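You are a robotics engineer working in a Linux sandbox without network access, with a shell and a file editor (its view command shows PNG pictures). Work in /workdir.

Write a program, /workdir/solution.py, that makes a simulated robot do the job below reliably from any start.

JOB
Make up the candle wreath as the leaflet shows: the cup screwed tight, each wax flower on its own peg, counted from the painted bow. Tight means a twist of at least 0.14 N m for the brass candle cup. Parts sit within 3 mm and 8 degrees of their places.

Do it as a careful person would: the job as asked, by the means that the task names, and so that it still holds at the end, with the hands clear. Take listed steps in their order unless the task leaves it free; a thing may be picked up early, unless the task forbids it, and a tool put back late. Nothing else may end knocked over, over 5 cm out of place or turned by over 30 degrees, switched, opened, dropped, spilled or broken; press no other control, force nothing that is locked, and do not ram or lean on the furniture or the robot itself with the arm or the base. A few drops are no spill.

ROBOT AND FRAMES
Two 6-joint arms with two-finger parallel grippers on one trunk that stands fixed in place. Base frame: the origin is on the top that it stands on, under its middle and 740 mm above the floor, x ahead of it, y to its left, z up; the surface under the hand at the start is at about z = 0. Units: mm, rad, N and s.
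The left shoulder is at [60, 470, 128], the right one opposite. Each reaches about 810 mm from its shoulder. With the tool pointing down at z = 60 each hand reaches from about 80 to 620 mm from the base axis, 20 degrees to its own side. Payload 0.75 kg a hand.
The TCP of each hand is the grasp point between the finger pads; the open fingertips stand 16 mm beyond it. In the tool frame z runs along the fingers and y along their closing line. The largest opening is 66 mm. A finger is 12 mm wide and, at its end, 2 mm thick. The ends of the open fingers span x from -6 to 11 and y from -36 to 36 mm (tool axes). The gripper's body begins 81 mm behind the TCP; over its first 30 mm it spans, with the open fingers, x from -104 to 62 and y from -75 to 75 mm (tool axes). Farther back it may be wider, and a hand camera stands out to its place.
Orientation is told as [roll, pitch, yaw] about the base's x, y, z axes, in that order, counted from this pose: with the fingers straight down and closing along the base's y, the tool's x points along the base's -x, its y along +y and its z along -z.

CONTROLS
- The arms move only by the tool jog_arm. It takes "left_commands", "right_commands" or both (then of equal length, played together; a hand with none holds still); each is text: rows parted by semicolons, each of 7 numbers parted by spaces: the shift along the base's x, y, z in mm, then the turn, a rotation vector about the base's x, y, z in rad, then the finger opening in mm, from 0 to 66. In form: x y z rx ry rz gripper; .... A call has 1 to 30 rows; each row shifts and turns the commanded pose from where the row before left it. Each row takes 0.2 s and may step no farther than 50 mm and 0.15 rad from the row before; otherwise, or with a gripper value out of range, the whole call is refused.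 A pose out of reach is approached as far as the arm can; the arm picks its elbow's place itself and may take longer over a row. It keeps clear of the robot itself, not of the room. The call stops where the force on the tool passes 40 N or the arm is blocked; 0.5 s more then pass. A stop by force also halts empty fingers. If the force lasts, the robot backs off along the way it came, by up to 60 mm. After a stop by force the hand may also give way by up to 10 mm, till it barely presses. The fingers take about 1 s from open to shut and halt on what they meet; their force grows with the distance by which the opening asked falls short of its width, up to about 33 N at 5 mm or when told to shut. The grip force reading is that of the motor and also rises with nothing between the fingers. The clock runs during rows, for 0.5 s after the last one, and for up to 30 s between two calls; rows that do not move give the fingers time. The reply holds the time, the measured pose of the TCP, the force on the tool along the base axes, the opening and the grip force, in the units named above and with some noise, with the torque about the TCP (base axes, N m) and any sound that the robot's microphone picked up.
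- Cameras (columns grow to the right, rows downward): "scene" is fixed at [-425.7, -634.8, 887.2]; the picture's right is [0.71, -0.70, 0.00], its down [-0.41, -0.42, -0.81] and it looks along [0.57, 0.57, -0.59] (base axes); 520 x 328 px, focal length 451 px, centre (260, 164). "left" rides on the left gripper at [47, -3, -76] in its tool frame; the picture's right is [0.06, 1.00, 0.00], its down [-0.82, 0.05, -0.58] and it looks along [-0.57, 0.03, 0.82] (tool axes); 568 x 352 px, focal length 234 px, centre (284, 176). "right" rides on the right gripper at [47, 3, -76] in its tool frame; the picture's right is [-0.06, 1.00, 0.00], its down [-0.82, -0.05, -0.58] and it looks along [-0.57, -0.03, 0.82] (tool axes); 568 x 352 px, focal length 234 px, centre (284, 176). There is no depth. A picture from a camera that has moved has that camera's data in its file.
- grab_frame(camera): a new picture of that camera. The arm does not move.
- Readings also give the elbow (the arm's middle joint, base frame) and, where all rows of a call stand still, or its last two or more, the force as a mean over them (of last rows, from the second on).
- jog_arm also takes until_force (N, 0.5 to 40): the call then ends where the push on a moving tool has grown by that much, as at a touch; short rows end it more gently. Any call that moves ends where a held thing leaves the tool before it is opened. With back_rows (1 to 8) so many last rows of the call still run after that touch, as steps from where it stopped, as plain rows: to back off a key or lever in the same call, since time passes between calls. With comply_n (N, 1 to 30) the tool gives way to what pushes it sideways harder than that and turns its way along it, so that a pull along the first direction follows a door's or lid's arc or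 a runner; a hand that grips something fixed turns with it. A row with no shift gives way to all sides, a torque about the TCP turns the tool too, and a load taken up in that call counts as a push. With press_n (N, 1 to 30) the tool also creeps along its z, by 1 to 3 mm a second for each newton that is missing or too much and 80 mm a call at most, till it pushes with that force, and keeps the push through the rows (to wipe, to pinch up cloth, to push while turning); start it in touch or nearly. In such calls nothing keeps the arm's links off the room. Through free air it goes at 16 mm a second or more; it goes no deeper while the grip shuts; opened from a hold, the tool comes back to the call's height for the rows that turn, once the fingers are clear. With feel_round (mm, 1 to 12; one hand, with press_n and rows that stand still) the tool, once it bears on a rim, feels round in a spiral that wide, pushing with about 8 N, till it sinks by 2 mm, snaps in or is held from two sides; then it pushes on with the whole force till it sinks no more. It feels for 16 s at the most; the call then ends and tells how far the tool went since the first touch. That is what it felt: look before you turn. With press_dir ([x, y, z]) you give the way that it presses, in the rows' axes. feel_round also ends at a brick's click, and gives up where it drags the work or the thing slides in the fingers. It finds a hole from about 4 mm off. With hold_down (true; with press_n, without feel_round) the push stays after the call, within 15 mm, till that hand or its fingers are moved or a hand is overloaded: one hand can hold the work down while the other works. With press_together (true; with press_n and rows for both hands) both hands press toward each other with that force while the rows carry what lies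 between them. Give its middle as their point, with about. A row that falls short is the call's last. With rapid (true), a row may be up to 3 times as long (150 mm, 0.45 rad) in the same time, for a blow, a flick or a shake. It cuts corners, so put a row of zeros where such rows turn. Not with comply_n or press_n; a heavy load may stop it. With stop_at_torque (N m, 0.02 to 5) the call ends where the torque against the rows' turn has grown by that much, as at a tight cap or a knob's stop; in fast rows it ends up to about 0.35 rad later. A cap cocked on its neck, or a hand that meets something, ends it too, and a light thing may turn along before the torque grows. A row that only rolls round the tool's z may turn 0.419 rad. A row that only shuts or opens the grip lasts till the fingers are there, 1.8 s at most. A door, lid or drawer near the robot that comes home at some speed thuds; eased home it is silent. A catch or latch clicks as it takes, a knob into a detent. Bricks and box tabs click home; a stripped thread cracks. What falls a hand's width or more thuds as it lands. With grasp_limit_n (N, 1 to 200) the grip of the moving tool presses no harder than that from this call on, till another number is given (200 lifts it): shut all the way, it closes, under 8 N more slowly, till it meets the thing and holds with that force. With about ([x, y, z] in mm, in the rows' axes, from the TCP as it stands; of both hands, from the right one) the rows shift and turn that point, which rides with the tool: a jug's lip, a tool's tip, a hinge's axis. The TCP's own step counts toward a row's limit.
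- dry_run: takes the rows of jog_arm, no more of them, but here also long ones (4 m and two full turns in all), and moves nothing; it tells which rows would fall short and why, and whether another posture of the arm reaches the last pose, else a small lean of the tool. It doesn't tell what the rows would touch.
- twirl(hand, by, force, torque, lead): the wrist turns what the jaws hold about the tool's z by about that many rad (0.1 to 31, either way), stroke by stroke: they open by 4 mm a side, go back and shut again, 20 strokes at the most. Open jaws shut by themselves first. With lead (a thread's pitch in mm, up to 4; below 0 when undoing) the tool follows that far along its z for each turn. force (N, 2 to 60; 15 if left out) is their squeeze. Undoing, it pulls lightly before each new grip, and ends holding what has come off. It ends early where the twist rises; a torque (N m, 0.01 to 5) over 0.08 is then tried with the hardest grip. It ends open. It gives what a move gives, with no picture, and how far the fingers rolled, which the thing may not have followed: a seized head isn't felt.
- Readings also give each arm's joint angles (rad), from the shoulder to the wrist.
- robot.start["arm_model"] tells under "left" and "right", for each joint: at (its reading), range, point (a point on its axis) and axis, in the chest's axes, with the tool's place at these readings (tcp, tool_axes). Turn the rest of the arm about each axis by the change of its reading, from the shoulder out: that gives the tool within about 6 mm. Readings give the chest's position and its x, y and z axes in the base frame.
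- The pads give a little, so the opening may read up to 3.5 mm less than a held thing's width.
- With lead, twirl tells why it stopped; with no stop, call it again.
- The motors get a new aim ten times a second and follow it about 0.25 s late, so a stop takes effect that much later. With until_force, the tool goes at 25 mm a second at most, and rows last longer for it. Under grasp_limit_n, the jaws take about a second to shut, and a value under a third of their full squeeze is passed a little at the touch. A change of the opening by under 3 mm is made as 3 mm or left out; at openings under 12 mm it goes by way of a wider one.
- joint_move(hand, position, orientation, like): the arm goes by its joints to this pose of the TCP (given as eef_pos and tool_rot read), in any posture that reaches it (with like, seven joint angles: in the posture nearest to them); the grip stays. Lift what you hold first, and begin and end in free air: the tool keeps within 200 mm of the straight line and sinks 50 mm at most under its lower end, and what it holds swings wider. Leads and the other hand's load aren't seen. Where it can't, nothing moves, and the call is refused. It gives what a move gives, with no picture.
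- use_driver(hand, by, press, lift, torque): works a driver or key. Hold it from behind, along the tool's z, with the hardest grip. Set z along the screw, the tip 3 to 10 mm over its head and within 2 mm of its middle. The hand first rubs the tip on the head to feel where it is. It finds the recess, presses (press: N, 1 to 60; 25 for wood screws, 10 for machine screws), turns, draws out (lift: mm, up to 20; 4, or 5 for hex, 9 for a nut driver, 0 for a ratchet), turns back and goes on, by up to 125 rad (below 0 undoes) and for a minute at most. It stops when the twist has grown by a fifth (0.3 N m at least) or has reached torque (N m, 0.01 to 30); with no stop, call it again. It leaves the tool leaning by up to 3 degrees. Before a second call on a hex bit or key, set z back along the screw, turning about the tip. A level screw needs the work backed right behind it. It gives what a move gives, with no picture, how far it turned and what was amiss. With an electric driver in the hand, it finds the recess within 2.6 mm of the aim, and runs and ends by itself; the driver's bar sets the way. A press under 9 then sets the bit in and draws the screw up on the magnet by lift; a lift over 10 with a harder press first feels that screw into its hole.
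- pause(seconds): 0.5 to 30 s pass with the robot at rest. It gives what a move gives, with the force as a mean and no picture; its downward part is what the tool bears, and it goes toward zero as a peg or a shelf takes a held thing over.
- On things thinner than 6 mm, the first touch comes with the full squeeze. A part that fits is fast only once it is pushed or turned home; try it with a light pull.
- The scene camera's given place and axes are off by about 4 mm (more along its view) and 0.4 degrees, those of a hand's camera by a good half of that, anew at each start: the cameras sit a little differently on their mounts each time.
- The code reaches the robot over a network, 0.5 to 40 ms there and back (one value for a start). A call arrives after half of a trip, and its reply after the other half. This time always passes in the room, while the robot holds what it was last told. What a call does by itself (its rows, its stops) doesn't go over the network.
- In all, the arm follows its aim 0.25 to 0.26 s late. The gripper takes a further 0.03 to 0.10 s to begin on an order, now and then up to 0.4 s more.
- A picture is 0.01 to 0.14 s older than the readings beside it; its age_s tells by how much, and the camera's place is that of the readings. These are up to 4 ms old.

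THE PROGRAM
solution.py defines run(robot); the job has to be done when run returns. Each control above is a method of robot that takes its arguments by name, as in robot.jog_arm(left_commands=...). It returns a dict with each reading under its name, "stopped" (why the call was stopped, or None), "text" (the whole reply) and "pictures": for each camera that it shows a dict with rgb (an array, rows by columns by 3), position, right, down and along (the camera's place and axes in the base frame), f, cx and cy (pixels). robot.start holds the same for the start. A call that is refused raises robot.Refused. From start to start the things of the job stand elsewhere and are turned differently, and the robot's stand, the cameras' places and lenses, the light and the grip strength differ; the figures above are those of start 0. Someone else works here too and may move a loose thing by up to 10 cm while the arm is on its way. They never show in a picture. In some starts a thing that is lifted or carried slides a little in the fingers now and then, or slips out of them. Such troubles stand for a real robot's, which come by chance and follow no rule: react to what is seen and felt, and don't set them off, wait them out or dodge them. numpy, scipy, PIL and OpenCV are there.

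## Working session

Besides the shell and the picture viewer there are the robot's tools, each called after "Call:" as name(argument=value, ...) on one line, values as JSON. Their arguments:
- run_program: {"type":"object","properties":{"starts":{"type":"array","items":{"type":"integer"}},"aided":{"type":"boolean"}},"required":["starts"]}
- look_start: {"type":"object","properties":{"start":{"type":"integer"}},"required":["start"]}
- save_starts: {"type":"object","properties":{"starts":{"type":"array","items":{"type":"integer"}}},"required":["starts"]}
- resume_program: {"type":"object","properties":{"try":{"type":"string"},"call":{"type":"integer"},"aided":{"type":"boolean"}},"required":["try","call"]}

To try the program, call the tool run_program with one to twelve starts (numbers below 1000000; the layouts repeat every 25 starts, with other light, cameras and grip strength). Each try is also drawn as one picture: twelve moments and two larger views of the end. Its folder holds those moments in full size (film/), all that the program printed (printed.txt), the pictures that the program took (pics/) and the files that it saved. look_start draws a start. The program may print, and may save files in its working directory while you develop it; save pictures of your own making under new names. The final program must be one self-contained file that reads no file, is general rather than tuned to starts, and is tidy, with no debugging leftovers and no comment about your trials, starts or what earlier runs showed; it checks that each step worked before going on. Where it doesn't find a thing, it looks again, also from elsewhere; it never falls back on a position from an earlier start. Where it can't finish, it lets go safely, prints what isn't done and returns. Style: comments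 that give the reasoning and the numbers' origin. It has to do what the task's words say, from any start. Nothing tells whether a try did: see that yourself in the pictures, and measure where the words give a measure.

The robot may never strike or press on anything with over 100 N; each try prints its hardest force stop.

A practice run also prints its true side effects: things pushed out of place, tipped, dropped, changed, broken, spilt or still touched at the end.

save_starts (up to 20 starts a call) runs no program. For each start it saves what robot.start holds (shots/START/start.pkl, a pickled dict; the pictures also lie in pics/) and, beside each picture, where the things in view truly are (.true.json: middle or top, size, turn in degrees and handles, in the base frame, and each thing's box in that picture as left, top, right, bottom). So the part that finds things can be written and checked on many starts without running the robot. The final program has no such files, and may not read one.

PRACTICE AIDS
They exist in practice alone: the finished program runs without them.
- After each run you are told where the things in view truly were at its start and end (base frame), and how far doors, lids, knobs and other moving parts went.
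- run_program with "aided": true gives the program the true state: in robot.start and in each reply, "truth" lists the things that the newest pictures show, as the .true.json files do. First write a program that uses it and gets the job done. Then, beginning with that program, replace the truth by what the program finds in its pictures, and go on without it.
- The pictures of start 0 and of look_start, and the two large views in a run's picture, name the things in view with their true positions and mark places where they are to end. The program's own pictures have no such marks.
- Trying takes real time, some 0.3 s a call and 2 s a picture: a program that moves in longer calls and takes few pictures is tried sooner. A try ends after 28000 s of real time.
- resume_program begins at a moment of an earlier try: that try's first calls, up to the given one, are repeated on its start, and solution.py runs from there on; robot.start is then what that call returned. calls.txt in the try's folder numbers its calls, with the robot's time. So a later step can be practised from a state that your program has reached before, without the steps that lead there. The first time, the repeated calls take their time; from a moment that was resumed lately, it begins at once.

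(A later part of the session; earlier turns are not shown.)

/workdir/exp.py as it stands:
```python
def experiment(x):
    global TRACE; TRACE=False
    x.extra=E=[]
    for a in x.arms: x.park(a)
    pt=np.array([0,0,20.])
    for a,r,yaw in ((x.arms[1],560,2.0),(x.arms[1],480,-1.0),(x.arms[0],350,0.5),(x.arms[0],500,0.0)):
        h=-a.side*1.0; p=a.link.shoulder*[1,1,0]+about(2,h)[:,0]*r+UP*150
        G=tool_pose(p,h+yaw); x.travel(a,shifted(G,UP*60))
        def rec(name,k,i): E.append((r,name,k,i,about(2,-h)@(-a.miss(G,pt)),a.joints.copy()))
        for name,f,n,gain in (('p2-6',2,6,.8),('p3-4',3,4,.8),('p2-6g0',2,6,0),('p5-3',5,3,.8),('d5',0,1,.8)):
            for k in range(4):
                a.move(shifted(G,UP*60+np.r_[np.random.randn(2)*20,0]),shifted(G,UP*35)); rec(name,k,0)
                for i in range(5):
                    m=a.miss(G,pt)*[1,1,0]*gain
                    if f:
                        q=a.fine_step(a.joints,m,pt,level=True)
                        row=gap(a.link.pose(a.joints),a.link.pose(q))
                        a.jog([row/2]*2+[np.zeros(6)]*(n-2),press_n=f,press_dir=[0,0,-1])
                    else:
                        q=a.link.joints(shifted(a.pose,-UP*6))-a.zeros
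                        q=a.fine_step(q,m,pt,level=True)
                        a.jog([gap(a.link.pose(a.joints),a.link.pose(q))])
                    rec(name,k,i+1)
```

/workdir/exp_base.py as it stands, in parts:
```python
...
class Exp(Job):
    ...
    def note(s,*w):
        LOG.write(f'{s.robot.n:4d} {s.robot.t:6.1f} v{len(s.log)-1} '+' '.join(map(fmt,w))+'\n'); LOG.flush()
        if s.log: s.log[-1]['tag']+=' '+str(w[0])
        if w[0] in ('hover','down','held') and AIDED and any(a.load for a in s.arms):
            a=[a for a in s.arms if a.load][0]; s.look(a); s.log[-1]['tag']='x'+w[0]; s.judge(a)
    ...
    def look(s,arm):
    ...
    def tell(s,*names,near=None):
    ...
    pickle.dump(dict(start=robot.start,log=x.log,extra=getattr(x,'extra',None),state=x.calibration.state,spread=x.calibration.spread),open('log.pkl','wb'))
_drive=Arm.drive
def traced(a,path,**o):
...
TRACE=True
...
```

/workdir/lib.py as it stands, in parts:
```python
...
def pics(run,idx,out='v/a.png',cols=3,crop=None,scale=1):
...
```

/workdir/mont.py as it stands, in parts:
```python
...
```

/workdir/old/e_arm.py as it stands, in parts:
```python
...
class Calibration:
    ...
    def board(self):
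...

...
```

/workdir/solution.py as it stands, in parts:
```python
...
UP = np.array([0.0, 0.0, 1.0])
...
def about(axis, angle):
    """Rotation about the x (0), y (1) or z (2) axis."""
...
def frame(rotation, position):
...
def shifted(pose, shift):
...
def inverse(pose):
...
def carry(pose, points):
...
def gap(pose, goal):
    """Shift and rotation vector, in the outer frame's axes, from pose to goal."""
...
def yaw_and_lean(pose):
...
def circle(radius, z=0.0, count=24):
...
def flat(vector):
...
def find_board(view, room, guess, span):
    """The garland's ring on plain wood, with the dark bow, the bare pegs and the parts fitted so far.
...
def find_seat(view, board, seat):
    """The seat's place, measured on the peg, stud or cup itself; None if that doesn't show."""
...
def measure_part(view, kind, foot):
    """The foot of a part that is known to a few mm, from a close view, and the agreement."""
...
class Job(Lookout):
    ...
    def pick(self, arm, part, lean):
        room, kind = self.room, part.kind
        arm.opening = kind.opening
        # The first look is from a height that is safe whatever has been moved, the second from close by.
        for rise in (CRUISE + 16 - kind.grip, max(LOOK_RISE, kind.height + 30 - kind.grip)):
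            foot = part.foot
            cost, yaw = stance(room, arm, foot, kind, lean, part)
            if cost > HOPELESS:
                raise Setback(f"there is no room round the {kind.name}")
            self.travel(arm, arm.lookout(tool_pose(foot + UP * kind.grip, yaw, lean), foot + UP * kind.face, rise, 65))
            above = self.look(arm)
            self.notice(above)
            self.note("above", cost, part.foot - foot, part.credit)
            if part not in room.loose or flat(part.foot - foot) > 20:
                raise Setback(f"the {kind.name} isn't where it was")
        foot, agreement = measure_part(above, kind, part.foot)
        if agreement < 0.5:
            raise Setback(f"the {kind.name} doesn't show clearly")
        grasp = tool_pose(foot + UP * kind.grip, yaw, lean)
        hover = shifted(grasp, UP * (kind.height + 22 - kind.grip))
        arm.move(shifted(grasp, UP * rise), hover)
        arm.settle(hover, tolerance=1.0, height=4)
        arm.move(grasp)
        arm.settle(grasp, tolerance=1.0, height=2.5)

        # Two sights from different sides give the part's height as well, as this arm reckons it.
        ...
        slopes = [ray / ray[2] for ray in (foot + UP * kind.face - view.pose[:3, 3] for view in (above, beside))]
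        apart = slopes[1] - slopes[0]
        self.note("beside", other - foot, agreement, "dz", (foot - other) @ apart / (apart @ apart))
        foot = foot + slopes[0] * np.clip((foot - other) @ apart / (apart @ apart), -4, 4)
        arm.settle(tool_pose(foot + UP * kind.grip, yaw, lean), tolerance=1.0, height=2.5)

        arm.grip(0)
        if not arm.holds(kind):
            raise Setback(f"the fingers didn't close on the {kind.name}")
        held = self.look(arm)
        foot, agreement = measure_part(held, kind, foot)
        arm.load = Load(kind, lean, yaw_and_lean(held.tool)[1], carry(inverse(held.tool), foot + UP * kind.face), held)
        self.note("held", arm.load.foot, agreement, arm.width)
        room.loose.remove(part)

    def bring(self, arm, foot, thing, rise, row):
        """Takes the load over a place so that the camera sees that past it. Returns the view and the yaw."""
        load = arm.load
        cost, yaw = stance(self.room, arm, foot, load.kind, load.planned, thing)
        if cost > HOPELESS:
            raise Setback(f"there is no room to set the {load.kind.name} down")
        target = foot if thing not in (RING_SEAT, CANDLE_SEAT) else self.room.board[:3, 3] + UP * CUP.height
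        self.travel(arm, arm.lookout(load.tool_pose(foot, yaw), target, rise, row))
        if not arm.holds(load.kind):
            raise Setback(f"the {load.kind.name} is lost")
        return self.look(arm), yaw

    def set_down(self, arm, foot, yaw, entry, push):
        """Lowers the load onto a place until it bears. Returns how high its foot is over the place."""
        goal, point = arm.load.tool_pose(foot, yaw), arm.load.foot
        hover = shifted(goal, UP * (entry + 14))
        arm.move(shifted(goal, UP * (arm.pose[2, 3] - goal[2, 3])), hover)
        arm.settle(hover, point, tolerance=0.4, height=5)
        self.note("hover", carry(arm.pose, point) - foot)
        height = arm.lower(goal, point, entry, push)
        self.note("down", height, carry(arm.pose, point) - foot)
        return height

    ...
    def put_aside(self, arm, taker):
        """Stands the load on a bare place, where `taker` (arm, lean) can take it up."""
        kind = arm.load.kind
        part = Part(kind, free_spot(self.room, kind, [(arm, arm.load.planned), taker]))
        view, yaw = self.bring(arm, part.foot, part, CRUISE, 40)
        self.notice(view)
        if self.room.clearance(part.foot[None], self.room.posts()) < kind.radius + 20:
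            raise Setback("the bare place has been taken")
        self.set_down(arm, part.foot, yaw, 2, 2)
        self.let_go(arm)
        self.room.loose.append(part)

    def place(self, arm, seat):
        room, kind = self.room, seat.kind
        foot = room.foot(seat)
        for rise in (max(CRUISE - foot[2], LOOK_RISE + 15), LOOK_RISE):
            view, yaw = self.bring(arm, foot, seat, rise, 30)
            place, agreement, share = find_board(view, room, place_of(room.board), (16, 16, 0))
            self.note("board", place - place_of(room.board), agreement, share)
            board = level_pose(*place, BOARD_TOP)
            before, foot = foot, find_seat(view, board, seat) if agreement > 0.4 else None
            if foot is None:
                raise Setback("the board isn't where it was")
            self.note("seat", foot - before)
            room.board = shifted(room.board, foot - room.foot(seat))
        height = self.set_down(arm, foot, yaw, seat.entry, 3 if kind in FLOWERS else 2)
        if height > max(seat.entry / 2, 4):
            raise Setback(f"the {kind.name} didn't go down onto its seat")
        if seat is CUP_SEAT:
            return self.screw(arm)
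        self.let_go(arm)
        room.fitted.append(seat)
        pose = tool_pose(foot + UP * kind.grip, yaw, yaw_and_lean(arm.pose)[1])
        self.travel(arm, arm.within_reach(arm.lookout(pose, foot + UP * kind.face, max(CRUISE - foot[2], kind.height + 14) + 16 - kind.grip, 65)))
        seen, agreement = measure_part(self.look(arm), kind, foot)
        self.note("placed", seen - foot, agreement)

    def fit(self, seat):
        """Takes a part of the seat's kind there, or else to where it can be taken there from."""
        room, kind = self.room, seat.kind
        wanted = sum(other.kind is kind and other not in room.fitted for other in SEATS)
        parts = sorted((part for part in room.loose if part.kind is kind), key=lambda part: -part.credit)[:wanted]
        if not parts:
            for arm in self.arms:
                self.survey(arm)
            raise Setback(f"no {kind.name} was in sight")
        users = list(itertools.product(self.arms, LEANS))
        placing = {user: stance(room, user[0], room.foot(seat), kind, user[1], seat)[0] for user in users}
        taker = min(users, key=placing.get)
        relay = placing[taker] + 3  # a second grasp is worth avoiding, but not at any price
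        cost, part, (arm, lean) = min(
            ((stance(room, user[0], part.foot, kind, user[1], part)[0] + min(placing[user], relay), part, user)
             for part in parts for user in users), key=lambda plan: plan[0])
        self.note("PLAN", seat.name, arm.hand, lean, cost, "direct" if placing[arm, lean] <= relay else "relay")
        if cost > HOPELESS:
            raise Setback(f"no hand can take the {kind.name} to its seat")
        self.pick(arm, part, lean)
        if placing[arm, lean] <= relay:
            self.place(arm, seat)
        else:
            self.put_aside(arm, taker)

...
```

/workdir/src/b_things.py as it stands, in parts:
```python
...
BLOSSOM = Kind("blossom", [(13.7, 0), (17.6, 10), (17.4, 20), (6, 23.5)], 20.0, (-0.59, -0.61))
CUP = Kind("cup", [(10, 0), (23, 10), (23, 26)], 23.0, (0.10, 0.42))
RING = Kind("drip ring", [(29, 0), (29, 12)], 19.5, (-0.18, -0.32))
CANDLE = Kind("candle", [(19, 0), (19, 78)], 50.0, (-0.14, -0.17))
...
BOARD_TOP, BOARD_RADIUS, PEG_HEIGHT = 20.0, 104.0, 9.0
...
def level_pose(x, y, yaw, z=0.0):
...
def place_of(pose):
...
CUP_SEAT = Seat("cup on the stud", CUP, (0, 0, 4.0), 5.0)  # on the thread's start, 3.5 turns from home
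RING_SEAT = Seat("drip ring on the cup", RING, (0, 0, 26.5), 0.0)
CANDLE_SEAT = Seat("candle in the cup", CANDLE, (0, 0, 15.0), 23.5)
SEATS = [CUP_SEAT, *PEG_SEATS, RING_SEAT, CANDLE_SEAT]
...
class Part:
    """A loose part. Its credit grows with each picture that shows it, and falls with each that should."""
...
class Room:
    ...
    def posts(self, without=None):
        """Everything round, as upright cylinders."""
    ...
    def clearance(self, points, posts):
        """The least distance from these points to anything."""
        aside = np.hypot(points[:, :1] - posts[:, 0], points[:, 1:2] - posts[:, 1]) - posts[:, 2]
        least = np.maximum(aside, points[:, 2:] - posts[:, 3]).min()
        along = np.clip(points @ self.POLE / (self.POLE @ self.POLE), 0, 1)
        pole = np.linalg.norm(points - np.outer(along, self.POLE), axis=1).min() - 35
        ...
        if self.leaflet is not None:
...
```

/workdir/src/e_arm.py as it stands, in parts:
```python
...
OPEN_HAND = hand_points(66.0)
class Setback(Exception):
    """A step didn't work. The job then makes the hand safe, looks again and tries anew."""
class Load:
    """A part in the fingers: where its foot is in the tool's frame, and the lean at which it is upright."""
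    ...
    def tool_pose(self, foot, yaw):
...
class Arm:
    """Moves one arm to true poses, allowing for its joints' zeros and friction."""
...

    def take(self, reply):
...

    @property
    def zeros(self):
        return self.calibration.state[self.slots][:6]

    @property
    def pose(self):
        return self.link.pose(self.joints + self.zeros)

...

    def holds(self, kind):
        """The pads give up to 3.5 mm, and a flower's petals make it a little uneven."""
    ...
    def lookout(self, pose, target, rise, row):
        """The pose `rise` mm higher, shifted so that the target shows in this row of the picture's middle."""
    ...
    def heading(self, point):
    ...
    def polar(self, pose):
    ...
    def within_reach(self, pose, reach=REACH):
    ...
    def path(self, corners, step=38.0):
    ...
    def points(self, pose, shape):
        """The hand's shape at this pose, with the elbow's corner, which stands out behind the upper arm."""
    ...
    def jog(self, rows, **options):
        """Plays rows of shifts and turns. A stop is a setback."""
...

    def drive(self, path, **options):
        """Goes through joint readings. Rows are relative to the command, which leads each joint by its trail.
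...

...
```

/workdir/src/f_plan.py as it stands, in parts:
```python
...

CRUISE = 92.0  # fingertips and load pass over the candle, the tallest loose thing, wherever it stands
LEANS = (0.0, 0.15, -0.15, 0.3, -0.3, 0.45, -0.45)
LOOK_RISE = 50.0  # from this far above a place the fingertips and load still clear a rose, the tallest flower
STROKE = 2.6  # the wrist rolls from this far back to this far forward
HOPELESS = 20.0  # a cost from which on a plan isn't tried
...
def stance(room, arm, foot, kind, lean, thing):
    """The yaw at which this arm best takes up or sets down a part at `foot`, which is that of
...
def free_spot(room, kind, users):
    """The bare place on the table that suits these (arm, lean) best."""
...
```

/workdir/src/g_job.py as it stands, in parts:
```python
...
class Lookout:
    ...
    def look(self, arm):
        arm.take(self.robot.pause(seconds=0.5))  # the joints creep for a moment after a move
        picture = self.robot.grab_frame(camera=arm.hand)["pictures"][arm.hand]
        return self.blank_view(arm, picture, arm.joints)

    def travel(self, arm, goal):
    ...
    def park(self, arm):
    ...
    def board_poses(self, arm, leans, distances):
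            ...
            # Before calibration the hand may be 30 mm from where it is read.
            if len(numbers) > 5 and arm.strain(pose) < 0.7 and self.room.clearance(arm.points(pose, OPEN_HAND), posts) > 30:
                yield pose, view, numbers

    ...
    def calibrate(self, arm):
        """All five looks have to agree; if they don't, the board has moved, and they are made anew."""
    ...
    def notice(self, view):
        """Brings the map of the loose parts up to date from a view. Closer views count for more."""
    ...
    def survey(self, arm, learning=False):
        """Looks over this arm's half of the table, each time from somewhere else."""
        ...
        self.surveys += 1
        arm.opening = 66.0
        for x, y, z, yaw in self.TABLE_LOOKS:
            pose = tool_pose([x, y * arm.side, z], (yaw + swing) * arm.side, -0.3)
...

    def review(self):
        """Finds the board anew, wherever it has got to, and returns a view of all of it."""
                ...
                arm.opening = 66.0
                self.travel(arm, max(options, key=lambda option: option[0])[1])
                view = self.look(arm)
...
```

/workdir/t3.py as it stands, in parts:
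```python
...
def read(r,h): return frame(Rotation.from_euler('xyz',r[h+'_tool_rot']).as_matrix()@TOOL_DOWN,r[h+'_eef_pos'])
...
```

```bash
cd /workdir && cp -r src old/src_020 && python3 - <<'EOF'
p='src/e_arm.py'; s=open(p).read()
a=s.index('    def drive(')
s=s[:a]+'''    def drive(self, path):
        """Goes through joint readings. Rows add to the command, which leads each joint by its trail,
        and is tipped against the arm's sag; that tilt turns with the waist, not with the tool."""
        joints, trail, aim, rows = self.joints, self.trail, self.aim, []
        command = self.link.pose(joints + trail)
        sag = about(2, -joints[0]) @ aim @ command[:3, :3].T @ about(2, joints[0])
        for goal in path:
            turning = np.abs(goal - joints) > 0.0005
            trail = np.where(turning, np.sign(goal - joints) * self.TRAIL, trail)
            joints = np.where(turning, goal, joints)
            before, command = frame(aim, command[:3, 3]), self.link.pose(joints + trail)
            aim = about(2, joints[0]) @ sag @ about(2, -joints[0]) @ command[:3, :3]
            rows.append(gap(before, frame(aim, command[:3, 3])))
        self.jog(rows)
        self.trail = np.clip(joints + trail - self.joints, -self.TRAIL, self.TRAIL)

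    def follow(self, poses):
        """Goes through true poses and comes to rest."""
        self.drive([self.link.joints(pose) - self.zeros for pose in poses + poses[-1:]] or [self.joints])

    def move(self, goal):
        self.follow(self.path([self.polar(self.pose), self.polar(goal)], step=20.0))

    def move_over(self, goal, height):
        """Comes to rest that high over the goal, and turned like it to within 1.5 degrees if it can."""
        for _ in range(3):
            self.move(shifted(goal, UP * height))
            if np.linalg.norm(gap(self.pose, goal)[3:]) < 0.026:
                break

    def miss(self, goal, point=(0, 0, 0)):
        return carry(goal, point) - carry(self.pose, point)

    def sidestep(self, shift, point):
        """A row that shifts a point of the tool sideways. The heavy joints stick and jump, so a small
        shift is left to the wrist's light ones."""
        if flat(shift) > 4:
            return np.r_[shift[:2], np.zeros(4)]
        q = self.joints + self.zeros
        used = np.eye(6)[[3 if abs(np.sin(q[4])) > 0.5 else 0, 4]]
        lever = np.array([self.miss(self.link.pose(q + joint * 1e-4), point)[:2] / 1e-4 for joint in used])
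        return gap(self.link.pose(self.joints), self.link.pose(self.joints + np.linalg.solve(lever.T, shift[:2]) @ used))

    def press(self, force, rows, step=np.zeros(6), **options):
        """Creeps down until it pushes with that force, and makes a step meanwhile. Returns how far it sank."""
        height, joints = self.pose[2, 3], self.joints
        self.jog([step] + [np.zeros(6)] * (rows - 1), press_n=force, press_dir=[0, 0, -1], **options)
        self.trail = np.where(np.abs(self.joints - joints) > 0.002, np.sign(self.joints - joints) * self.TRAIL, self.trail)
        return height - self.pose[2, 3]

    def lower(self, goal, point, until):
        """Steers a point of the tool down to `until` mm over its goal, or till it bears. Returns its height.
        Joints that keep turning one way trail evenly, so corrections on the way down hold to half a mm."""
        idle = 0
        while idle < 8 and (miss := self.miss(goal, point))[2] < -until:
            rows = int(np.clip((-miss[2] - until) / 2.5, 1, 4))  # about 2 mm for each
            idle = idle + rows if self.press(3, rows, self.sidestep(0.8 * miss, point)) < 0.4 else 0
        return -self.miss(goal, point)[2]

    def bear(self, force):
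        """Presses down until it sinks no more."""
        for _ in range(6):
            if self.press(force, 6) < 0.6:
                break

    def roll(self, angle, **options):
        """Turns the last joint alone, clockwise as the tool sees it."""
        self.jog([np.r_[0, 0, 0, self.aim[:, 2] * angle]], **options)

    @property
    def twist(self):
        """The last joint's torque, its own friction included."""
        return float(self.reading[:3, 2] @ self.reply[self.hand + "_wrist_torque"]) * -1

    def grip(self, opening):
        self.opening = opening
        self.jog([np.zeros(6)])
'''
open(p,'w').write(s)

p='src/b_things.py'; s=open(p).read()
s=s.replace('''        least = np.maximum(aside, points[:, 2:] - posts[:, 3]).min()''','''        least = np.maximum(aside, points[:, 2:] - posts[:, 3]).min(initial=np.inf)''')
s=s.replace('''    @property
    def wall(self):''','''    @property
    def cruise(self):
        """The height at which fingertips and load pass over the candle, the tallest part, wherever it stands."""
        return CANDLE.height + 14 + (self.foot(CANDLE_SEAT)[2] if CANDLE_SEAT in self.fitted else 0)

    @property
    def wall(self):''')
s=s.replace('(23, 26)], 23.0','(23, 26)], 24.0')
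open(p,'w').write(s)

p='src/f_plan.py'; s=open(p).read()
s=s.replace('''CRUISE = 92.0  # fingertips and load pass over the candle, the tallest loose thing, wherever it stands
''','')
s=s.replace("LOOK_RISE = 50.0  # from this far above a place the fingertips and load still clear a rose, the tallest flower","LOOK_RISE = 58.0  # from this far above a place the fingertips and load clear a rose even if the arm sags")
s=s.replace("CRUISE","room.cruise")
open(p,'w').write(s)

p='src/g_job.py'; s=open(p).read()
s=s.replace("CRUISE","self.room.cruise")
s=s.replace('''        arm.take(self.robot.pause(seconds=0.5))  # the joints creep for a moment after a move
''','')
s=s.replace("self.room.clearance(arm.points(pose, OPEN_HAND), posts) > 30","self.room.clearance(arm.points(pose, arm.shape), posts) > 30")
s=s.replace('''                arm.opening = 66.0
                self.travel(arm, max(''','''                self.travel(arm, max(''')
open(p,'w').write(s)
EOF
cat > src/h_work.py <<'EOF'


# ------------------------------------------------------------------ the job

class Job(Lookout):
    def __init__(self, robot):
        super().__init__(robot)
        self.tight = False
        self.wound = 0.0  # how far the cup has been turned on its thread

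    def straddle(self, arm, kind, foot, yaw, lean, rise):
        """Brings the open fingers down on either side of a part."""
        grasp = tool_pose(foot + UP * kind.grip, yaw, lean)
        arm.move_over(grasp, rise)
        height = arm.lower(grasp, (0, 0, 0), 1.2)
        self.note("straddle", -arm.miss(grasp), gap(arm.pose, grasp)[3:] * 57)
        if height > 4:
            raise Setback(f"the fingers met something on their way down to the {kind.name}")

    def shut(self, arm, kind):
        arm.grip(0)
        if not arm.holds(kind):
            arm.grip(kind.opening)
            raise Setback(f"the fingers didn't close on the {kind.name}")

    def pick(self, arm, part, lean):
        room, kind = self.room, part.kind
        arm.opening = kind.opening
        # The first look is from a height that is safe whatever has been moved, the second from close by.
        for rise in (room.cruise + 16 - kind.grip, max(LOOK_RISE, kind.height + 34 - kind.grip)):
            foot = part.foot
            cost, yaw = stance(room, arm, foot, kind, lean, part)
            if cost > HOPELESS:
                raise Setback(f"there is no room round the {kind.name}")
            self.travel(arm, arm.lookout(tool_pose(foot + UP * kind.grip, yaw, lean), foot + UP * kind.face, rise, 65))
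            above = self.look(arm)
            self.notice(above)
            self.note("above", cost, part.foot - foot, part.credit)
            if part not in room.loose or flat(part.foot - foot) > 20:
                raise Setback(f"the {kind.name} isn't where it was")
        foot, agreement = measure_part(above, kind, part.foot)
        if agreement < 0.5:
            raise Setback(f"the {kind.name} doesn't show clearly")
        self.straddle(arm, kind, foot, yaw, lean, rise)

        # Two sights from different sides give the height of what shows of the part; with that,
        # one slanting sight tells where the shut fingers have pushed it.
        beside = self.look(arm)
        other, agreement = measure_part(beside, kind, foot)
        slopes = [ray / ray[2] for ray in (foot + UP * kind.face - view.pose[:3, 3] for view in (above, beside))]
        apart = slopes[1] - slopes[0]
        self.note("beside", other - foot, agreement, "dz", (foot - other) @ apart / (apart @ apart))
        seeming = foot + slopes[0] * np.clip((foot - other) @ apart / (apart @ apart), -4, 4)
        self.shut(arm, kind)
        held = self.look(arm)
        seeming, agreement = measure_part(held, kind, seeming)
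        face = np.r_[seeming[:2], foot[2] + kind.face]
        arm.load = Load(kind, lean, yaw_and_lean(held.tool)[1], carry(inverse(held.tool), face), held)
        self.note("held", arm.load.foot, agreement, arm.width)
        room.loose.remove(part)

    def bring(self, arm, foot, thing, rise):
        """Takes the load over a place so that the camera sees that past it. Returns the view and the yaw."""
        load = arm.load
        cost, yaw = stance(self.room, arm, foot, load.kind, load.planned, thing)
        if cost > HOPELESS:
            raise Setback(f"there is no room to set the {load.kind.name} down")
        target, row = (self.room.board[:3, 3] + UP * CUP.height, 50) if thing in (RING_SEAT, CANDLE_SEAT) else (foot, 35)
        self.travel(arm, arm.lookout(load.tool_pose(foot, yaw), target, rise, row))
        if not arm.holds(load.kind):
            raise Setback(f"the {load.kind.name} is lost")
        return self.look(arm), yaw

    def set_down(self, arm, foot, yaw, entry, rise):
        """Lowers the load onto a place until it bears. Returns how high its foot is over the place."""
        goal, point = arm.load.tool_pose(foot, yaw), arm.load.foot
        arm.move_over(goal, rise)
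        arm.lower(goal, point, entry + 1)  # from there on a correction would drag the work
        self.note("hover", -arm.miss(goal, point), gap(arm.pose, goal)[3:] * 57)
        arm.bear(3)
        self.note("down", -arm.miss(goal, point))
        return -arm.miss(goal, point)[2]

    def let_go(self, arm):
        kind, arm.load = arm.load.kind, None
        arm.grip(kind.release)

    def put_aside(self, arm, taker):
        """Stands the load on a bare place, where `taker` (arm, lean) can take it up."""
        kind = arm.load.kind
        part = Part(kind, free_spot(self.room, kind, [(arm, arm.load.planned), taker]))
        view, yaw = self.bring(arm, part.foot, part, self.room.cruise)
        self.notice(view)
        if self.room.clearance(part.foot[None], self.room.posts()) < kind.radius + 20:
            raise Setback("the bare place has been taken")
        self.set_down(arm, part.foot, yaw, 2, 50)
        self.let_go(arm)
        self.room.loose.append(part)

    def place(self, arm, seat):
        room, kind = self.room, seat.kind
        foot, rise = room.foot(seat), LOOK_RISE + 4 if seat is not CUP_SEAT else 45
        for _ in range(3):
            view, yaw = self.bring(arm, foot, seat, rise)
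            place, agreement, share = find_board(view, room, place_of(room.board), (16, 16, 0))
            self.note("board", place - place_of(room.board), agreement, share)
            before, foot = foot, find_seat(view, level_pose(*place, BOARD_TOP), seat) if agreement > 0.4 else None
            if foot is None:
                raise Setback("the board isn't where it was")
            self.note("seat", foot - before)
            room.board = shifted(room.board, foot - room.foot(seat))
            if flat(foot - before) < 6:
                break
        # Where it bears on a rim instead of going in, it is lifted and tried a little to each side.
        for offset in [np.zeros(3), np.zeros(3), *circle(1.8, 0, 6)[[0, 3, 1, 4, 2, 5]]]:
            height = self.set_down(arm, foot + offset, yaw, seat.entry, rise)
            if height < max(seat.entry / 3, 2.5) or seat is RING_SEAT:
                break
            rise = seat.entry + 25
        else:
            raise Setback(f"the {kind.name} didn't go down onto its seat")
        self.let_go(arm) if seat is not CUP_SEAT else self.screw(arm, foot)
        room.fitted.append(seat)
        pose = tool_pose(foot + UP * kind.grip, yaw, yaw_and_lean(arm.pose)[1])
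        self.travel(arm, arm.within_reach(arm.lookout(pose, foot + UP * kind.face, room.cruise - foot[2] + 16 - kind.grip, 65)))
        seen, agreement = measure_part(self.look(arm), kind, foot)
        self.note("placed", seen - foot, agreement)

    def regrip(self, arm, foot, roll):
        """Lets go of the cup, winds the wrist back and takes it again where it now stands."""
        arm.grip(66)
        arm.move(shifted(arm.pose, UP * 30))
        yaw = arm.heading(foot) - roll
        arm.move_over(tool_pose(foot + UP * CUP.grip, yaw), 30)
        seen, agreement = measure_part(self.look(arm), CUP, foot)
        self.note("regrip", seen - foot, agreement)
        if agreement < 0.5:
            raise Setback("the cup doesn't show clearly")
        self.straddle(arm, CUP, seen, yaw, 0, 30)
        self.shut(arm, CUP)
        return seen

    def screw(self, arm, foot):
        arm.load, running = None, []
        for stroke in range(9):
            start, resisted = arm.joints[5], False
            try:
                while arm.joints[5] < STROKE - 0.1:
                    arm.roll(min(2.7, STROKE - arm.joints[5]), press_n=2, press_dir=[0, 0, -1], stop_at_torque=0.08)
                    running.append(arm.twist)
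            except Setback:
                resisted = True
            self.wound += arm.joints[5] - start
            self.note("stroke", self.wound, resisted, arm.pose[:3, 3] - foot, np.array(running[-2:]))
            foot = np.r_[foot[:2], BOARD_TOP + max(0.0, 4 - self.wound / (2 * np.pi))]
            foot = self.regrip(arm, foot, -1.0 if resisted else -STROKE)
            if resisted and self.tighten(arm, np.median(running)):
                self.tight = True
                arm.grip(66)
                self.room.board = shifted(self.room.board, (foot - self.room.board[:3, 3]) * [1, 1, 0])
                return
        raise Setback("the cup doesn't get tight")

    def tighten(self, arm, running):
        twists = []
        arm.press(6, 6, hold_down=True)
        for _ in range(24):
            arm.press(6, 4, np.r_[0, 0, 0, arm.aim[:, 2] * 0.025], hold_down=True)
            twists.append(arm.twist - running)
            self.note("tighten", arm.joints[5], twists[-1], arm.pose[2, 3])
            if len(twists) > 1 and min(twists[-2:]) > 0.22:
                return arm.pose[2, 3] > BOARD_TOP + 18
        return False

    def fit(self, seat):
        """Takes a part of the seat's kind there, or else to where it can be taken there from."""
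        room, kind = self.room, seat.kind
        wanted = sum(other.kind is kind and other not in room.fitted for other in SEATS)
        parts = sorted((part for part in room.loose if part.kind is kind), key=lambda part: -part.credit)[:wanted]
        if not parts:
            for arm in self.arms:
                self.survey(arm)
            raise Setback(f"no {kind.name} was in sight")
        users = list(itertools.product(self.arms, LEANS))
        placing = {user: stance(room, user[0], room.foot(seat), kind, user[1], seat)[0] for user in users}
        taker = min(users, key=placing.get)
        relay = placing[taker] + 3  # a second grasp is worth avoiding, but not at any price
        cost, part, (arm, lean) = min(
            ((stance(room, user[0], part.foot, kind, user[1], part)[0] + min(placing[user], relay), part, user)
             for part in parts for user in users), key=lambda plan: plan[0])
        self.note("PLAN", seat.name, arm.hand, lean, cost, "direct" if placing[arm, lean] <= relay else "relay")
        if cost > HOPELESS:
            raise Setback(f"no hand can take the {kind.name} to its seat")
        self.pick(arm, part, lean)
        if placing[arm, lean] <= relay:
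            self.place(arm, seat)
        else:
            self.put_aside(arm, taker)
EOF
cat > exp_full.py <<'EOF'
def experiment(x):
    global TRACE; TRACE=False
    for a in x.arms: x.calibrate(a); x.survey(a,True)
    x.note('map',[(p.kind.name,p.foot[:2].round(),round(p.credit,1)) for p in x.room.loose])
    for seat in SEATS:
        for k in range(4):
            try: x.fit(seat)
            except Setback as e:
                x.note('SETBACK',e); print(seat.name,e)
                for a in x.arms:
                    if a.load and not a.holds(a.load.kind): a.load=None; a.grip(66)
                    if a.load: x.put_aside(a,(a,0))
                x.review()
            if seat in x.room.fitted: break
        if seat is CUP_SEAT: x.review()
    x.review()
    for a in x.arms: x.park(a)
EOF
python3 - <<'EOF'
p='/workdir/exp_base.py'; s=open(p).read()
a=s.index('_drive=Arm.drive'); s=s[:a]+'''TRACE=False
_jog=Arm.jog
def traced(a,rows,**o):
    q0=a.joints.copy(); pt=a.load.foot if a.load else np.zeros(3); p0=carry(a.pose,pt)
    try: _jog(a,rows,**o)
    finally: LOG.write(f"      j{len(rows):2d} {o.get('press_n','-')} asked {np.round(np.sum(rows,0)[:3],1)} got {np.round(carry(a.pose,pt)-p0,1)} z {carry(a.pose,pt)[2]:.1f} dq {np.round((a.joints-q0)*1e3).astype(int)} F {np.round(a.reply[a.hand+'_force']).astype(int)} w {a.width}\\n")
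Arm.jog=traced
'''
s=s.replace("        if w[0] in ('hover','down','held')","        if w[0] in ('stroke','regrip','tighten') and AIDED:\n            a=[a for a in s.arms if not a.parked][0]\n            if w[0]!='regrip': s.look(a); s.log[-1]['tag']='x'+w[0]\n            s.tell('cup','board')\n        if w[0] in ('hover','down','held')")
open(p,'w').write(s)
EOF
cat > brief.sh <<'EOF'
# brief.sh run from to
awk "/$2/,/${3:-NEVER}/" runs/$1/log.txt | grep -vE "^      j|above|board \[.*\] 0\.[0-9]+ 0\.[0-9]+$" | sed -E 's/^ *[0-9]+ +[0-9.]+ v[0-9]+ //; s/ board \[[^]]*\] F.*//; s/ +/ /g; s/truth: off seat/T/g; s/foot z/z/g; s/\[ /[/g; s/ \]/]/g; s/([0-9]\.[0-9])[0-9]/\1/g' | awk '/PLAN/{printf "\n%s\n",$0;next}{printf "%s | ",$0}'
EOF
cp exp_full.py exp.py && sh mk.sh && python3 -c "import ast;ast.parse(open('solution.py').read())"
```

```text
(no output)
```

Call:
run_program(starts=[1], aided=true)

```text
start 1: the program ran to its end; ended at 1579 s after 1403 calls; force stops 0; side effects: none; picture: runs/022_start1/film.png
truly, at the start (base frame, mm): wreath board middle [272.0, 52.0, 15.0], turned -98.0 degrees; wreath rose middle [320.0, 316.0, 20.0], turned 145.0 degrees; wreath succulent middle [34.0, -188.0, 15.0], turned -150.0 degrees; wreath peony middle [345.0, -358.0, 16.0], turned 94.0 degrees; wreath daisy middle [356.0, 226.0, 10.0], turned 39.0 degrees; wreath succulent middle [277.0, 414.0, 15.0], turned -156.0 degrees; wreath rose middle [260.0, -200.0, 20.0], turned 79.0 degrees; wreath blossom middle [72.0, 148.0, 12.0], turned -50.0 degrees; wreath succulent middle [114.0, 83.0, 15.0], turned 107.0 degrees; wreath peony middle [236.0, 253.0, 16.0], turned 69.0 degrees; pillar candle middle [167.0, -126.0, 39.0], turned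 -8.0 degrees; china drip ring middle [422.0, 435.0, 6.0], turned 177.0 degrees; brass candle cup middle [343.0, -131.0, 13.0], turned 13.0 degrees; candle wreath leaflet middle [529.0, 135.0, 133.0], turned -97.0 degrees; tall upright middle [365.0, -537.0, 107.0], turned -90.0 degrees; short upright middle [315.0, -537.0, 65.0], turned -90.0 degrees
truly, at the end (base frame, mm): wreath board middle [265.0, 52.0, 15.0], turned -100.0 degrees; wreath rose middle [197.0, 15.0, 40.0], turned 102.0 degrees; wreath succulent middle [231.0, -17.0, 35.0], turned -130.0 degrees; wreath peony middle [277.0, -24.0, 36.0], turned 87.0 degrees; wreath daisy middle [319.0, -4.0, 30.0], turned -108.0 degrees; wreath succulent middle [257.0, 128.0, 35.0], turned 170.0 degrees; wreath rose middle [335.0, 85.0, 40.0], turned -172.0 degrees; wreath blossom middle [303.0, 119.0, 32.0], turned -19.0 degrees; wreath succulent middle [342.0, 39.0, 36.0], turned 66.0 degrees; wreath peony middle [214.0, 109.0, 36.0], turned 109.0 degrees; pillar candle middle [299.0, -144.0, 39.0], turned -26.0 degrees; china drip ring middle [299.0, 39.0, 41.0], turned 120.0 degrees; brass candle cup middle [265.0, 52.0, 33.0], turned 157.0 degrees; candle wreath leaflet middle [529.0, 135.0, 133.0], turned -97.0 degrees
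candle in the cup the candle didn't go down onto its seat
candle in the cup the candle didn't go down onto its seat
candle in the cup the candle didn't go down onto its seat
candle in the cup the candle didn't go down onto its seat
Traceback (most recent call last):
  File "solution.py", line 1296, in experiment
    try: x.fit(seat)
         ~~~~~^^^^^^
  File "solution.py", line 1210, in fit
    self.place(arm, seat)
    ~~~~~~~~~~^^^^^^^^^^^
  File "solution.py", line 1135, in place
    raise Setback(f"the {kind.name} didn't go down onto its seat")
<run_path>.Setback: the candle didn't go down onto its seat

During handling of the above exception, another exception occurred:

Traceback (most recent call last):
  File "solution.py", line 1279, in run
    try: experiment(x)
         ~~~~~~~~~~^^^
  File "solution.py", line 1302, in experiment
    x.review()
    ~~~~~~~~^^
  File "solution.py", line 1014, in review
    raise Setback("the board isn't to be found")
<run_path>.Setback: the board isn't to be found
```

```bash
cd /workdir && sh brief.sh 022_start1 "PLAN cup" "PLAN rose" | sed -E 's/truth cup \[([^]]*)\] yaw ([-0-9.]+) tilt ([0-9]+) z ([0-9.]+) board \[[^]]*\] yaw ([-0-9.]+) tilt 0 z 0.0/c[\1] \2 t\3 z\4 b\5/g; s/\.0\b//g' | cut -c1-3500; echo; sh brief.sh 022_start1 "PLAN rose on peg 1" "PLAN candle" | sed -E 's/beside[^|]*\| //; s/seat \[[^|]*\| //' | cut -c1-520
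```

```text
PLAN cup on the stud right 0 2 direct
straddle [0.2 0.2 -0.5] [-1.2 1.1 -0] | beside [-0.5 -0.5 0.] 0.9 dz -1.3 | held [1 -0.3 22.5] 0.9 44.9 |  T [72. -184.] z 0 (est 0) tilt 0 | seat [0.2 0.3 0.] | hover [-0.5 -0.2 4.5] [-0.3 -1.2 0] |  T [2. 1.] z 28 (est 28.5) tilt 2 | down [-0.5 0 0.7] |  T [0. 0.] z 23 (est 24.7) tilt 4 | stroke 5.1 False [-1.9 -0.5 20] [0 0] |  c[270, 54, 36] -114 t0 z23 b-100 | regrip [-4.3 0.3 0.] 0.8 |  c[270, 54, 36] -114 t0 z23 b-100 | straddle [0.2 0.3 0.8] [-0.5 0.2 -0] | stroke 10.3 False [1.1 -1.4 22.3] [0 0] |  c[269, 53, 36] -46 t0 z23 b-99 | regrip [-0.8 -1.3 0.] 0.8 |  c[269, 53, 36] -46 t0 z23 b-99 | straddle [-0.2 -0.3 -0.4] [-0.2 0.3 -0.3] | stroke 15.5 False [1.1 -1.3 21.] [0 0] |  c[268, 52, 35] 22 t0 z22 b-99 | regrip [-1.3 -0.2 0.] 0.8 |  c[268, 52, 35] 22 t0 z22 b-99 | straddle [-0.4 -0.2 -0] [-0.6 0.2 -0.1] | stroke 20.7 False [0.9 -1 20.9] [0 0] |  c[267, 52, 34] 89 t0 z21 b-99 | regrip [-1.2 0.3 0.] 0.8 |  c[267, 52, 34] 89 t0 z21 b-99 | straddle [-0.2 -0.3 1.1] [-0.1 -0.2 0.1] |  # 143 jog_arm 260 stopped in row 17 (right hand): the torque grew by the amount asked; the commanded pose is now the measured one ['stopped in row 17 (right hand): the torque grew by the amount asked; the commanded pose is now the measured one'] | stroke 25.6 True [1.6 -0.6 22.5] [0 0] |  c[266, 53, 33] 169 t0 z20 b-100 | regrip [0. 2.1 0.] 0.8 |  c[266, 53, 33] 169 t0 z20 b-100 | straddle [-1.1 0.4 0.6] [-1.2 -0 0.1] | tighten -0.9 0.1 43.4 |  c[265, 52, 33] 168 t0 z20 b-100 | tighten -0.9 0.1 43.4 |  c[265, 52, 33] 167 t0 z20 b-100 | tighten -0.9 0.1 43.3 |  c[265, 52, 33] 166 t0 z20 b-100 | tighten -0.9 0.1 43.3 |  c[265, 52, 33] 164 t0 z20 b-100 | tighten -0.8 0.2 43.3 |  c[265, 52, 33] 163 t0 z20 b-100 | tighten -0.8 0.2 43.3 |  c[265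, 52, 33] 161 t0 z20 b-100 | tighten -0.8 0.2 43.3 |  c[265, 52, 33] 160 t0 z20 b-100 | tighten -0.7 0.1 42.1 |  c[265, 52, 33] 159 t0 z20 b-100 | tighten -0.7 0.2 42.1 |  c[265, 52, 33] 158 t0 z20 b-100 | tighten -0.7 0.2 42.1 |  c[265, 52, 33] 157 t0 z20 b-100 | placed [-7.5 -0.5 0.] 0.8 | review [272.5 50.4 168.] 0.8 1 | 
PLAN rose on peg 1 left 0 0 direct


PLAN rose on peg 1 left 0.0 0.0 direct
straddle [0.0 -0.4 0.3] [1.0 0.2 -1.0] | held [0.6 -0.2 19.9] 0.9 36.8 |  T [-14.5 230.8] z 0.0 (est 0.0) tilt 0 | hover [0.2 -0.3 9.6] [0.3 0.1 -0.0] |  T [0.0 -0.8] z 28.0 (est 29.6) tilt 1 | down [-0.0 -0.2 1.1] |  T [0.0 -0.8] z 20.0 (est 21.1) tilt 1 | placed [0.5 0. 0.] 0.9 | 
PLAN succulent on peg 2 right 0.0 0.1 direct
straddle [-0.0 -0.0 -0.4] [-0.4 0.2 0.0] | held [-0.8 -0.1 18.6] 0.8 33.6 |  T [-195.6 -171.] z 1.0 (est 0.0) tilt 0 | hover [0.3 0.6 9.0] [-0.4 -0.5 0.0] |  T [1.4 -0.] z 30.0 (est 29.1) tilt 1 | down [-0.1 0.6 -1.1] |  T [0.4 -0.] z 20.0 (est 18.9) tilt 1 | placed [0.1 0.7 0.] 0.6 | 
PLAN peony on peg 3 right 0.0 0.1 direct
straddle [-0.0 -0.2 0.8] [-0.1 0.4 -0.0] | held [-0.6 -1.2 19.6] 0.7 37.7 |  T [68.9 -333.8] z -1.0 (est 0.0) tilt 6 | hover [-0.6 -1.2 9.8] [0.1 -0.4 0.3] |  T [-1.0 -0.8] z 32.0 (est 29.8) tilt 3 | down [0.4 0.2 -2.1] |  T [-0.0 1.1] z 20.0 (est 17.8) tilt 2 | placed [0. 0.5 0.] 0.9 | 
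PLAN daisy on peg 4 left 0.0 0.3 direct
straddle [-0.3 0.2 0.8] [0.8 0.7 0.0] | held [0.2 -0.2 20.6] 0.8 38.2 |  T [36.9 228.9] z 0.0 (est 0.0) tilt 0 | hover [-0.7 0.2 8.1] [-0.1 -0.7 -0.4] |  T [-1.0 -0.0] z 28.0 (est 28.2) tilt 0 | down [-0.0 0.4 0.7] |  T [-0.0 -0.0] z 20.0 (est 20.7) tilt 1 | placed [0. 0. 0.] 0.8 | 
PLAN succulent on peg 5 left 0.0 0.2 direct
straddle [0.2 0.0 0.7] [1.5 -0.0 -0.2] | held [0.4 -0.5 20.0] 0.9 34.7 |  T [-142.2 -45.6] z 0.0 (est 0.0) tilt 0 | hover [0.5 -0.5 9.7] [0.8 0.6 0.0] |  T [1.0 0.3] z 30.0 (est 29.7) tilt 2 | down [-0.5 -0.6 -0.6] |  T [0.0 0.3] z 20.0 (est 19.3) tilt 2 | placed [-0.3 -2. 0.] 0.7 | 
PLAN rose on peg 6 right 0.0 3.0 relay
straddle [-0.3 -0.5 0.9] [-0.4 0.0 0.1] | held [-0.0 -0.4 20.8] 0.9 36.3 |  T [64.0 -216.8] z 0.0 (est 0.0) tilt 0 | hover [-0.0 0.1 2.4] [-0.6 0.2 -0.1] |  T [-77.9 -65.8] z 2.0 (est 2.4) tilt 1 | down [0.1 0.1 -0.1] |  T [-77.9 -65.8] z 0.0 (est -0.2) tilt 0 | 
PLAN rose on peg 6 left 0.0 0.1 direct
straddle [0.2 0.5 -0.2] [0.6 -0.2 -0.2] | held [1.2 -0.0 19.5] 0.9 36.8 |  T [-77.9 -65.8] z 0.0 (est 0.0) tilt 0 | hover [-0.1 -0.1 8.8] [0.8 0.6 0.0] |  T [0.4 -1.1] z 30.0 (est 28.8) tilt 1 | down [0.1 0.0 -0.9] |  T [0.4 -1.1] z 20.0 (est 19.0) tilt 0 | placed [0.5 0. 0.] 0.9 | 
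PLAN blossom on peg 7 left 0.0 0.0 direct
straddle [-0.2 -0.2 0.5] [1.4 0.2 -0.0] | held [1.3 0.2 19.5] 0.9 36.8 |  T [-230.3 28.5] z 0.0 (est 0.0) tilt 0 | hover [-0.0 -0.1 9.9] [0.4 0.6 -0.1] |  T [0.6 -1.4] z 31.0 (est 30.0) tilt 1 | down [-0.3 0.5 -1.0] |  T [0.6 -0.4] z 20.0 (est 19.0) tilt 0 | placed [0. 0. 0.] 0.9 | 
PLAN succulent on peg 8 left 0.0 0.0 direct
straddle [0.1 0.2 0.4] [0.4 0.4 -0.2] | held [0.9 -0.5 20.1] 0.9 35.0 |  T [20.7 286.4] z 0.0 (est 0.0) tilt 0 | hover [-0.2 -0.0 8.5] [0.4 0.0 -0.2] |  T [0.7 -0.6] z 28.0 (est 28.5) tilt 0 | down [-0.2 -0.4 0.3] |  T [0.7 -0.6] z 20.0 (est 20.3) tilt 0 | placed [1.5 0. 0.] 0.7 | 
PLAN peony on peg 9 left 0.0 0.2 direct
straddle [-0.1 0.3 0.3] [0.8 0.1 -0.4] | held [0.1 -0.2 19.9] 0.8 38.9 |  T [23.5 144.7] z 0.0 (est 0.0) tilt 0 | hover [0.2 -0.5 9.6] [0.3 0.7 0.1] |  T [0.5 -0.3] z 29.0 (est 29.6) tilt 1 | down [0.2 -0.2 -0.0] |  T [0.5 -0.3] z 20.0 (est 19.9) tilt 0 | placed [0.5 1. 0.] 0.9 | 
PLAN drip ring on the cup left 0.0 0.0 direct
straddle [-0.2 0.1 0.8] [-0.2 1.0 0.6] | held [0.1 -0.2 19.3] 0.9 56.8 |  T [157. 383.] z 0.0 (est 0.0) tilt 0 | hover [-0.3 0.2 0.8] [0.9 0.6 -0.0] |  T [3. -1.] z 46.0 (est 47.4) tilt 0 | down [-0.2 0.1 0.8] |  T [3. -1.] z 46.0 (est 47.4) tilt 0 | placed [0.5 0. 0.] 0.9 | 
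PLAN candle in the cup right -0.1 0.9 direct
```

```bash
cd /workdir && grep -E " (held|seat|regrip|beside|above|placed|tighten) " runs/022_start1/log.txt | awk '{printf "%s:%s ",$3,$4}' | cut -c1-1500; echo; grep tighten runs/022_start1/log.txt | awk '{printf "%s/%s ",$5,$6}'
```

```text
v18:above v19:above v20:beside v21:held seat:[ v23:seat seat:[2. seat:[0. v27:regrip v29:regrip v31:regrip v33:regrip v35:regrip v35:tighten v36:tighten v37:tighten v38:tighten v39:tighten v40:tighten v41:tighten v42:tighten v43:tighten v44:tighten v46:placed v48:above v49:above v50:beside v51:held seat:[-14.59 v53:seat seat:[ seat:[ v56:placed v57:above v58:above v59:beside v60:held seat:[-195.6 v62:seat seat:[ seat:[ v65:placed v66:above v67:above v68:beside v69:held seat:[ v71:seat seat:[-1.06 seat:[-0.06 v74:placed v75:above v76:above v77:beside v78:held seat:[ v80:seat seat:[-1.04 seat:[-0.04 v83:placed v84:above v85:above v86:beside v87:held seat:[-142.27 v89:seat seat:[1.07 seat:[0.07 v92:placed v93:above v94:above v95:beside v96:held seat:[ seat:[-77.92 seat:[-77.92 v101:above v102:above v103:beside v104:held seat:[-77.92 v106:seat seat:[ seat:[ v109:placed v110:above v111:above v112:beside v113:held seat:[-230.38 v115:seat seat:[ seat:[ v118:placed v119:above v120:above v121:beside v122:held seat:[ v124:seat seat:[ seat:[ v127:placed v128:above v129:above v130:beside v131:held seat:[ v133:seat seat:[ seat:[ v136:placed v137:above v138:above v139:beside v140:held seat:[157. v142:seat seat:[ seat:[ v145:placed v146:above v147:above v148:beside v149:held seat:[ v151:seat seat:[ seat:[10. seat:[10. seat:[11. seat:[11. seat:[12. seat:[ seat:[ seat:[11. seat:[11. seat:[ seat:[ seat:[ seat:[ seat:[11. seat:[11. seat:[ seat:[ v174:above v175:above v176:beside v177:held seat:

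-0.97/0.15 -0.94/0.16 -0.92/0.18 -0.90/0.17 -0.87/0.21 -0.85/0.20 -0.83/0.26 -0.79/0.12 -0.78/0.23 -0.76/0.26 
```

```bash
cd /workdir && python3 -c "
from lib import *
pics('022_start1',[19,21,23,27,138,140,142,147,148,149,151,153],cols=3,crop=(0,330,104,464),scale=1.3)"
```

```text
(no output)
```

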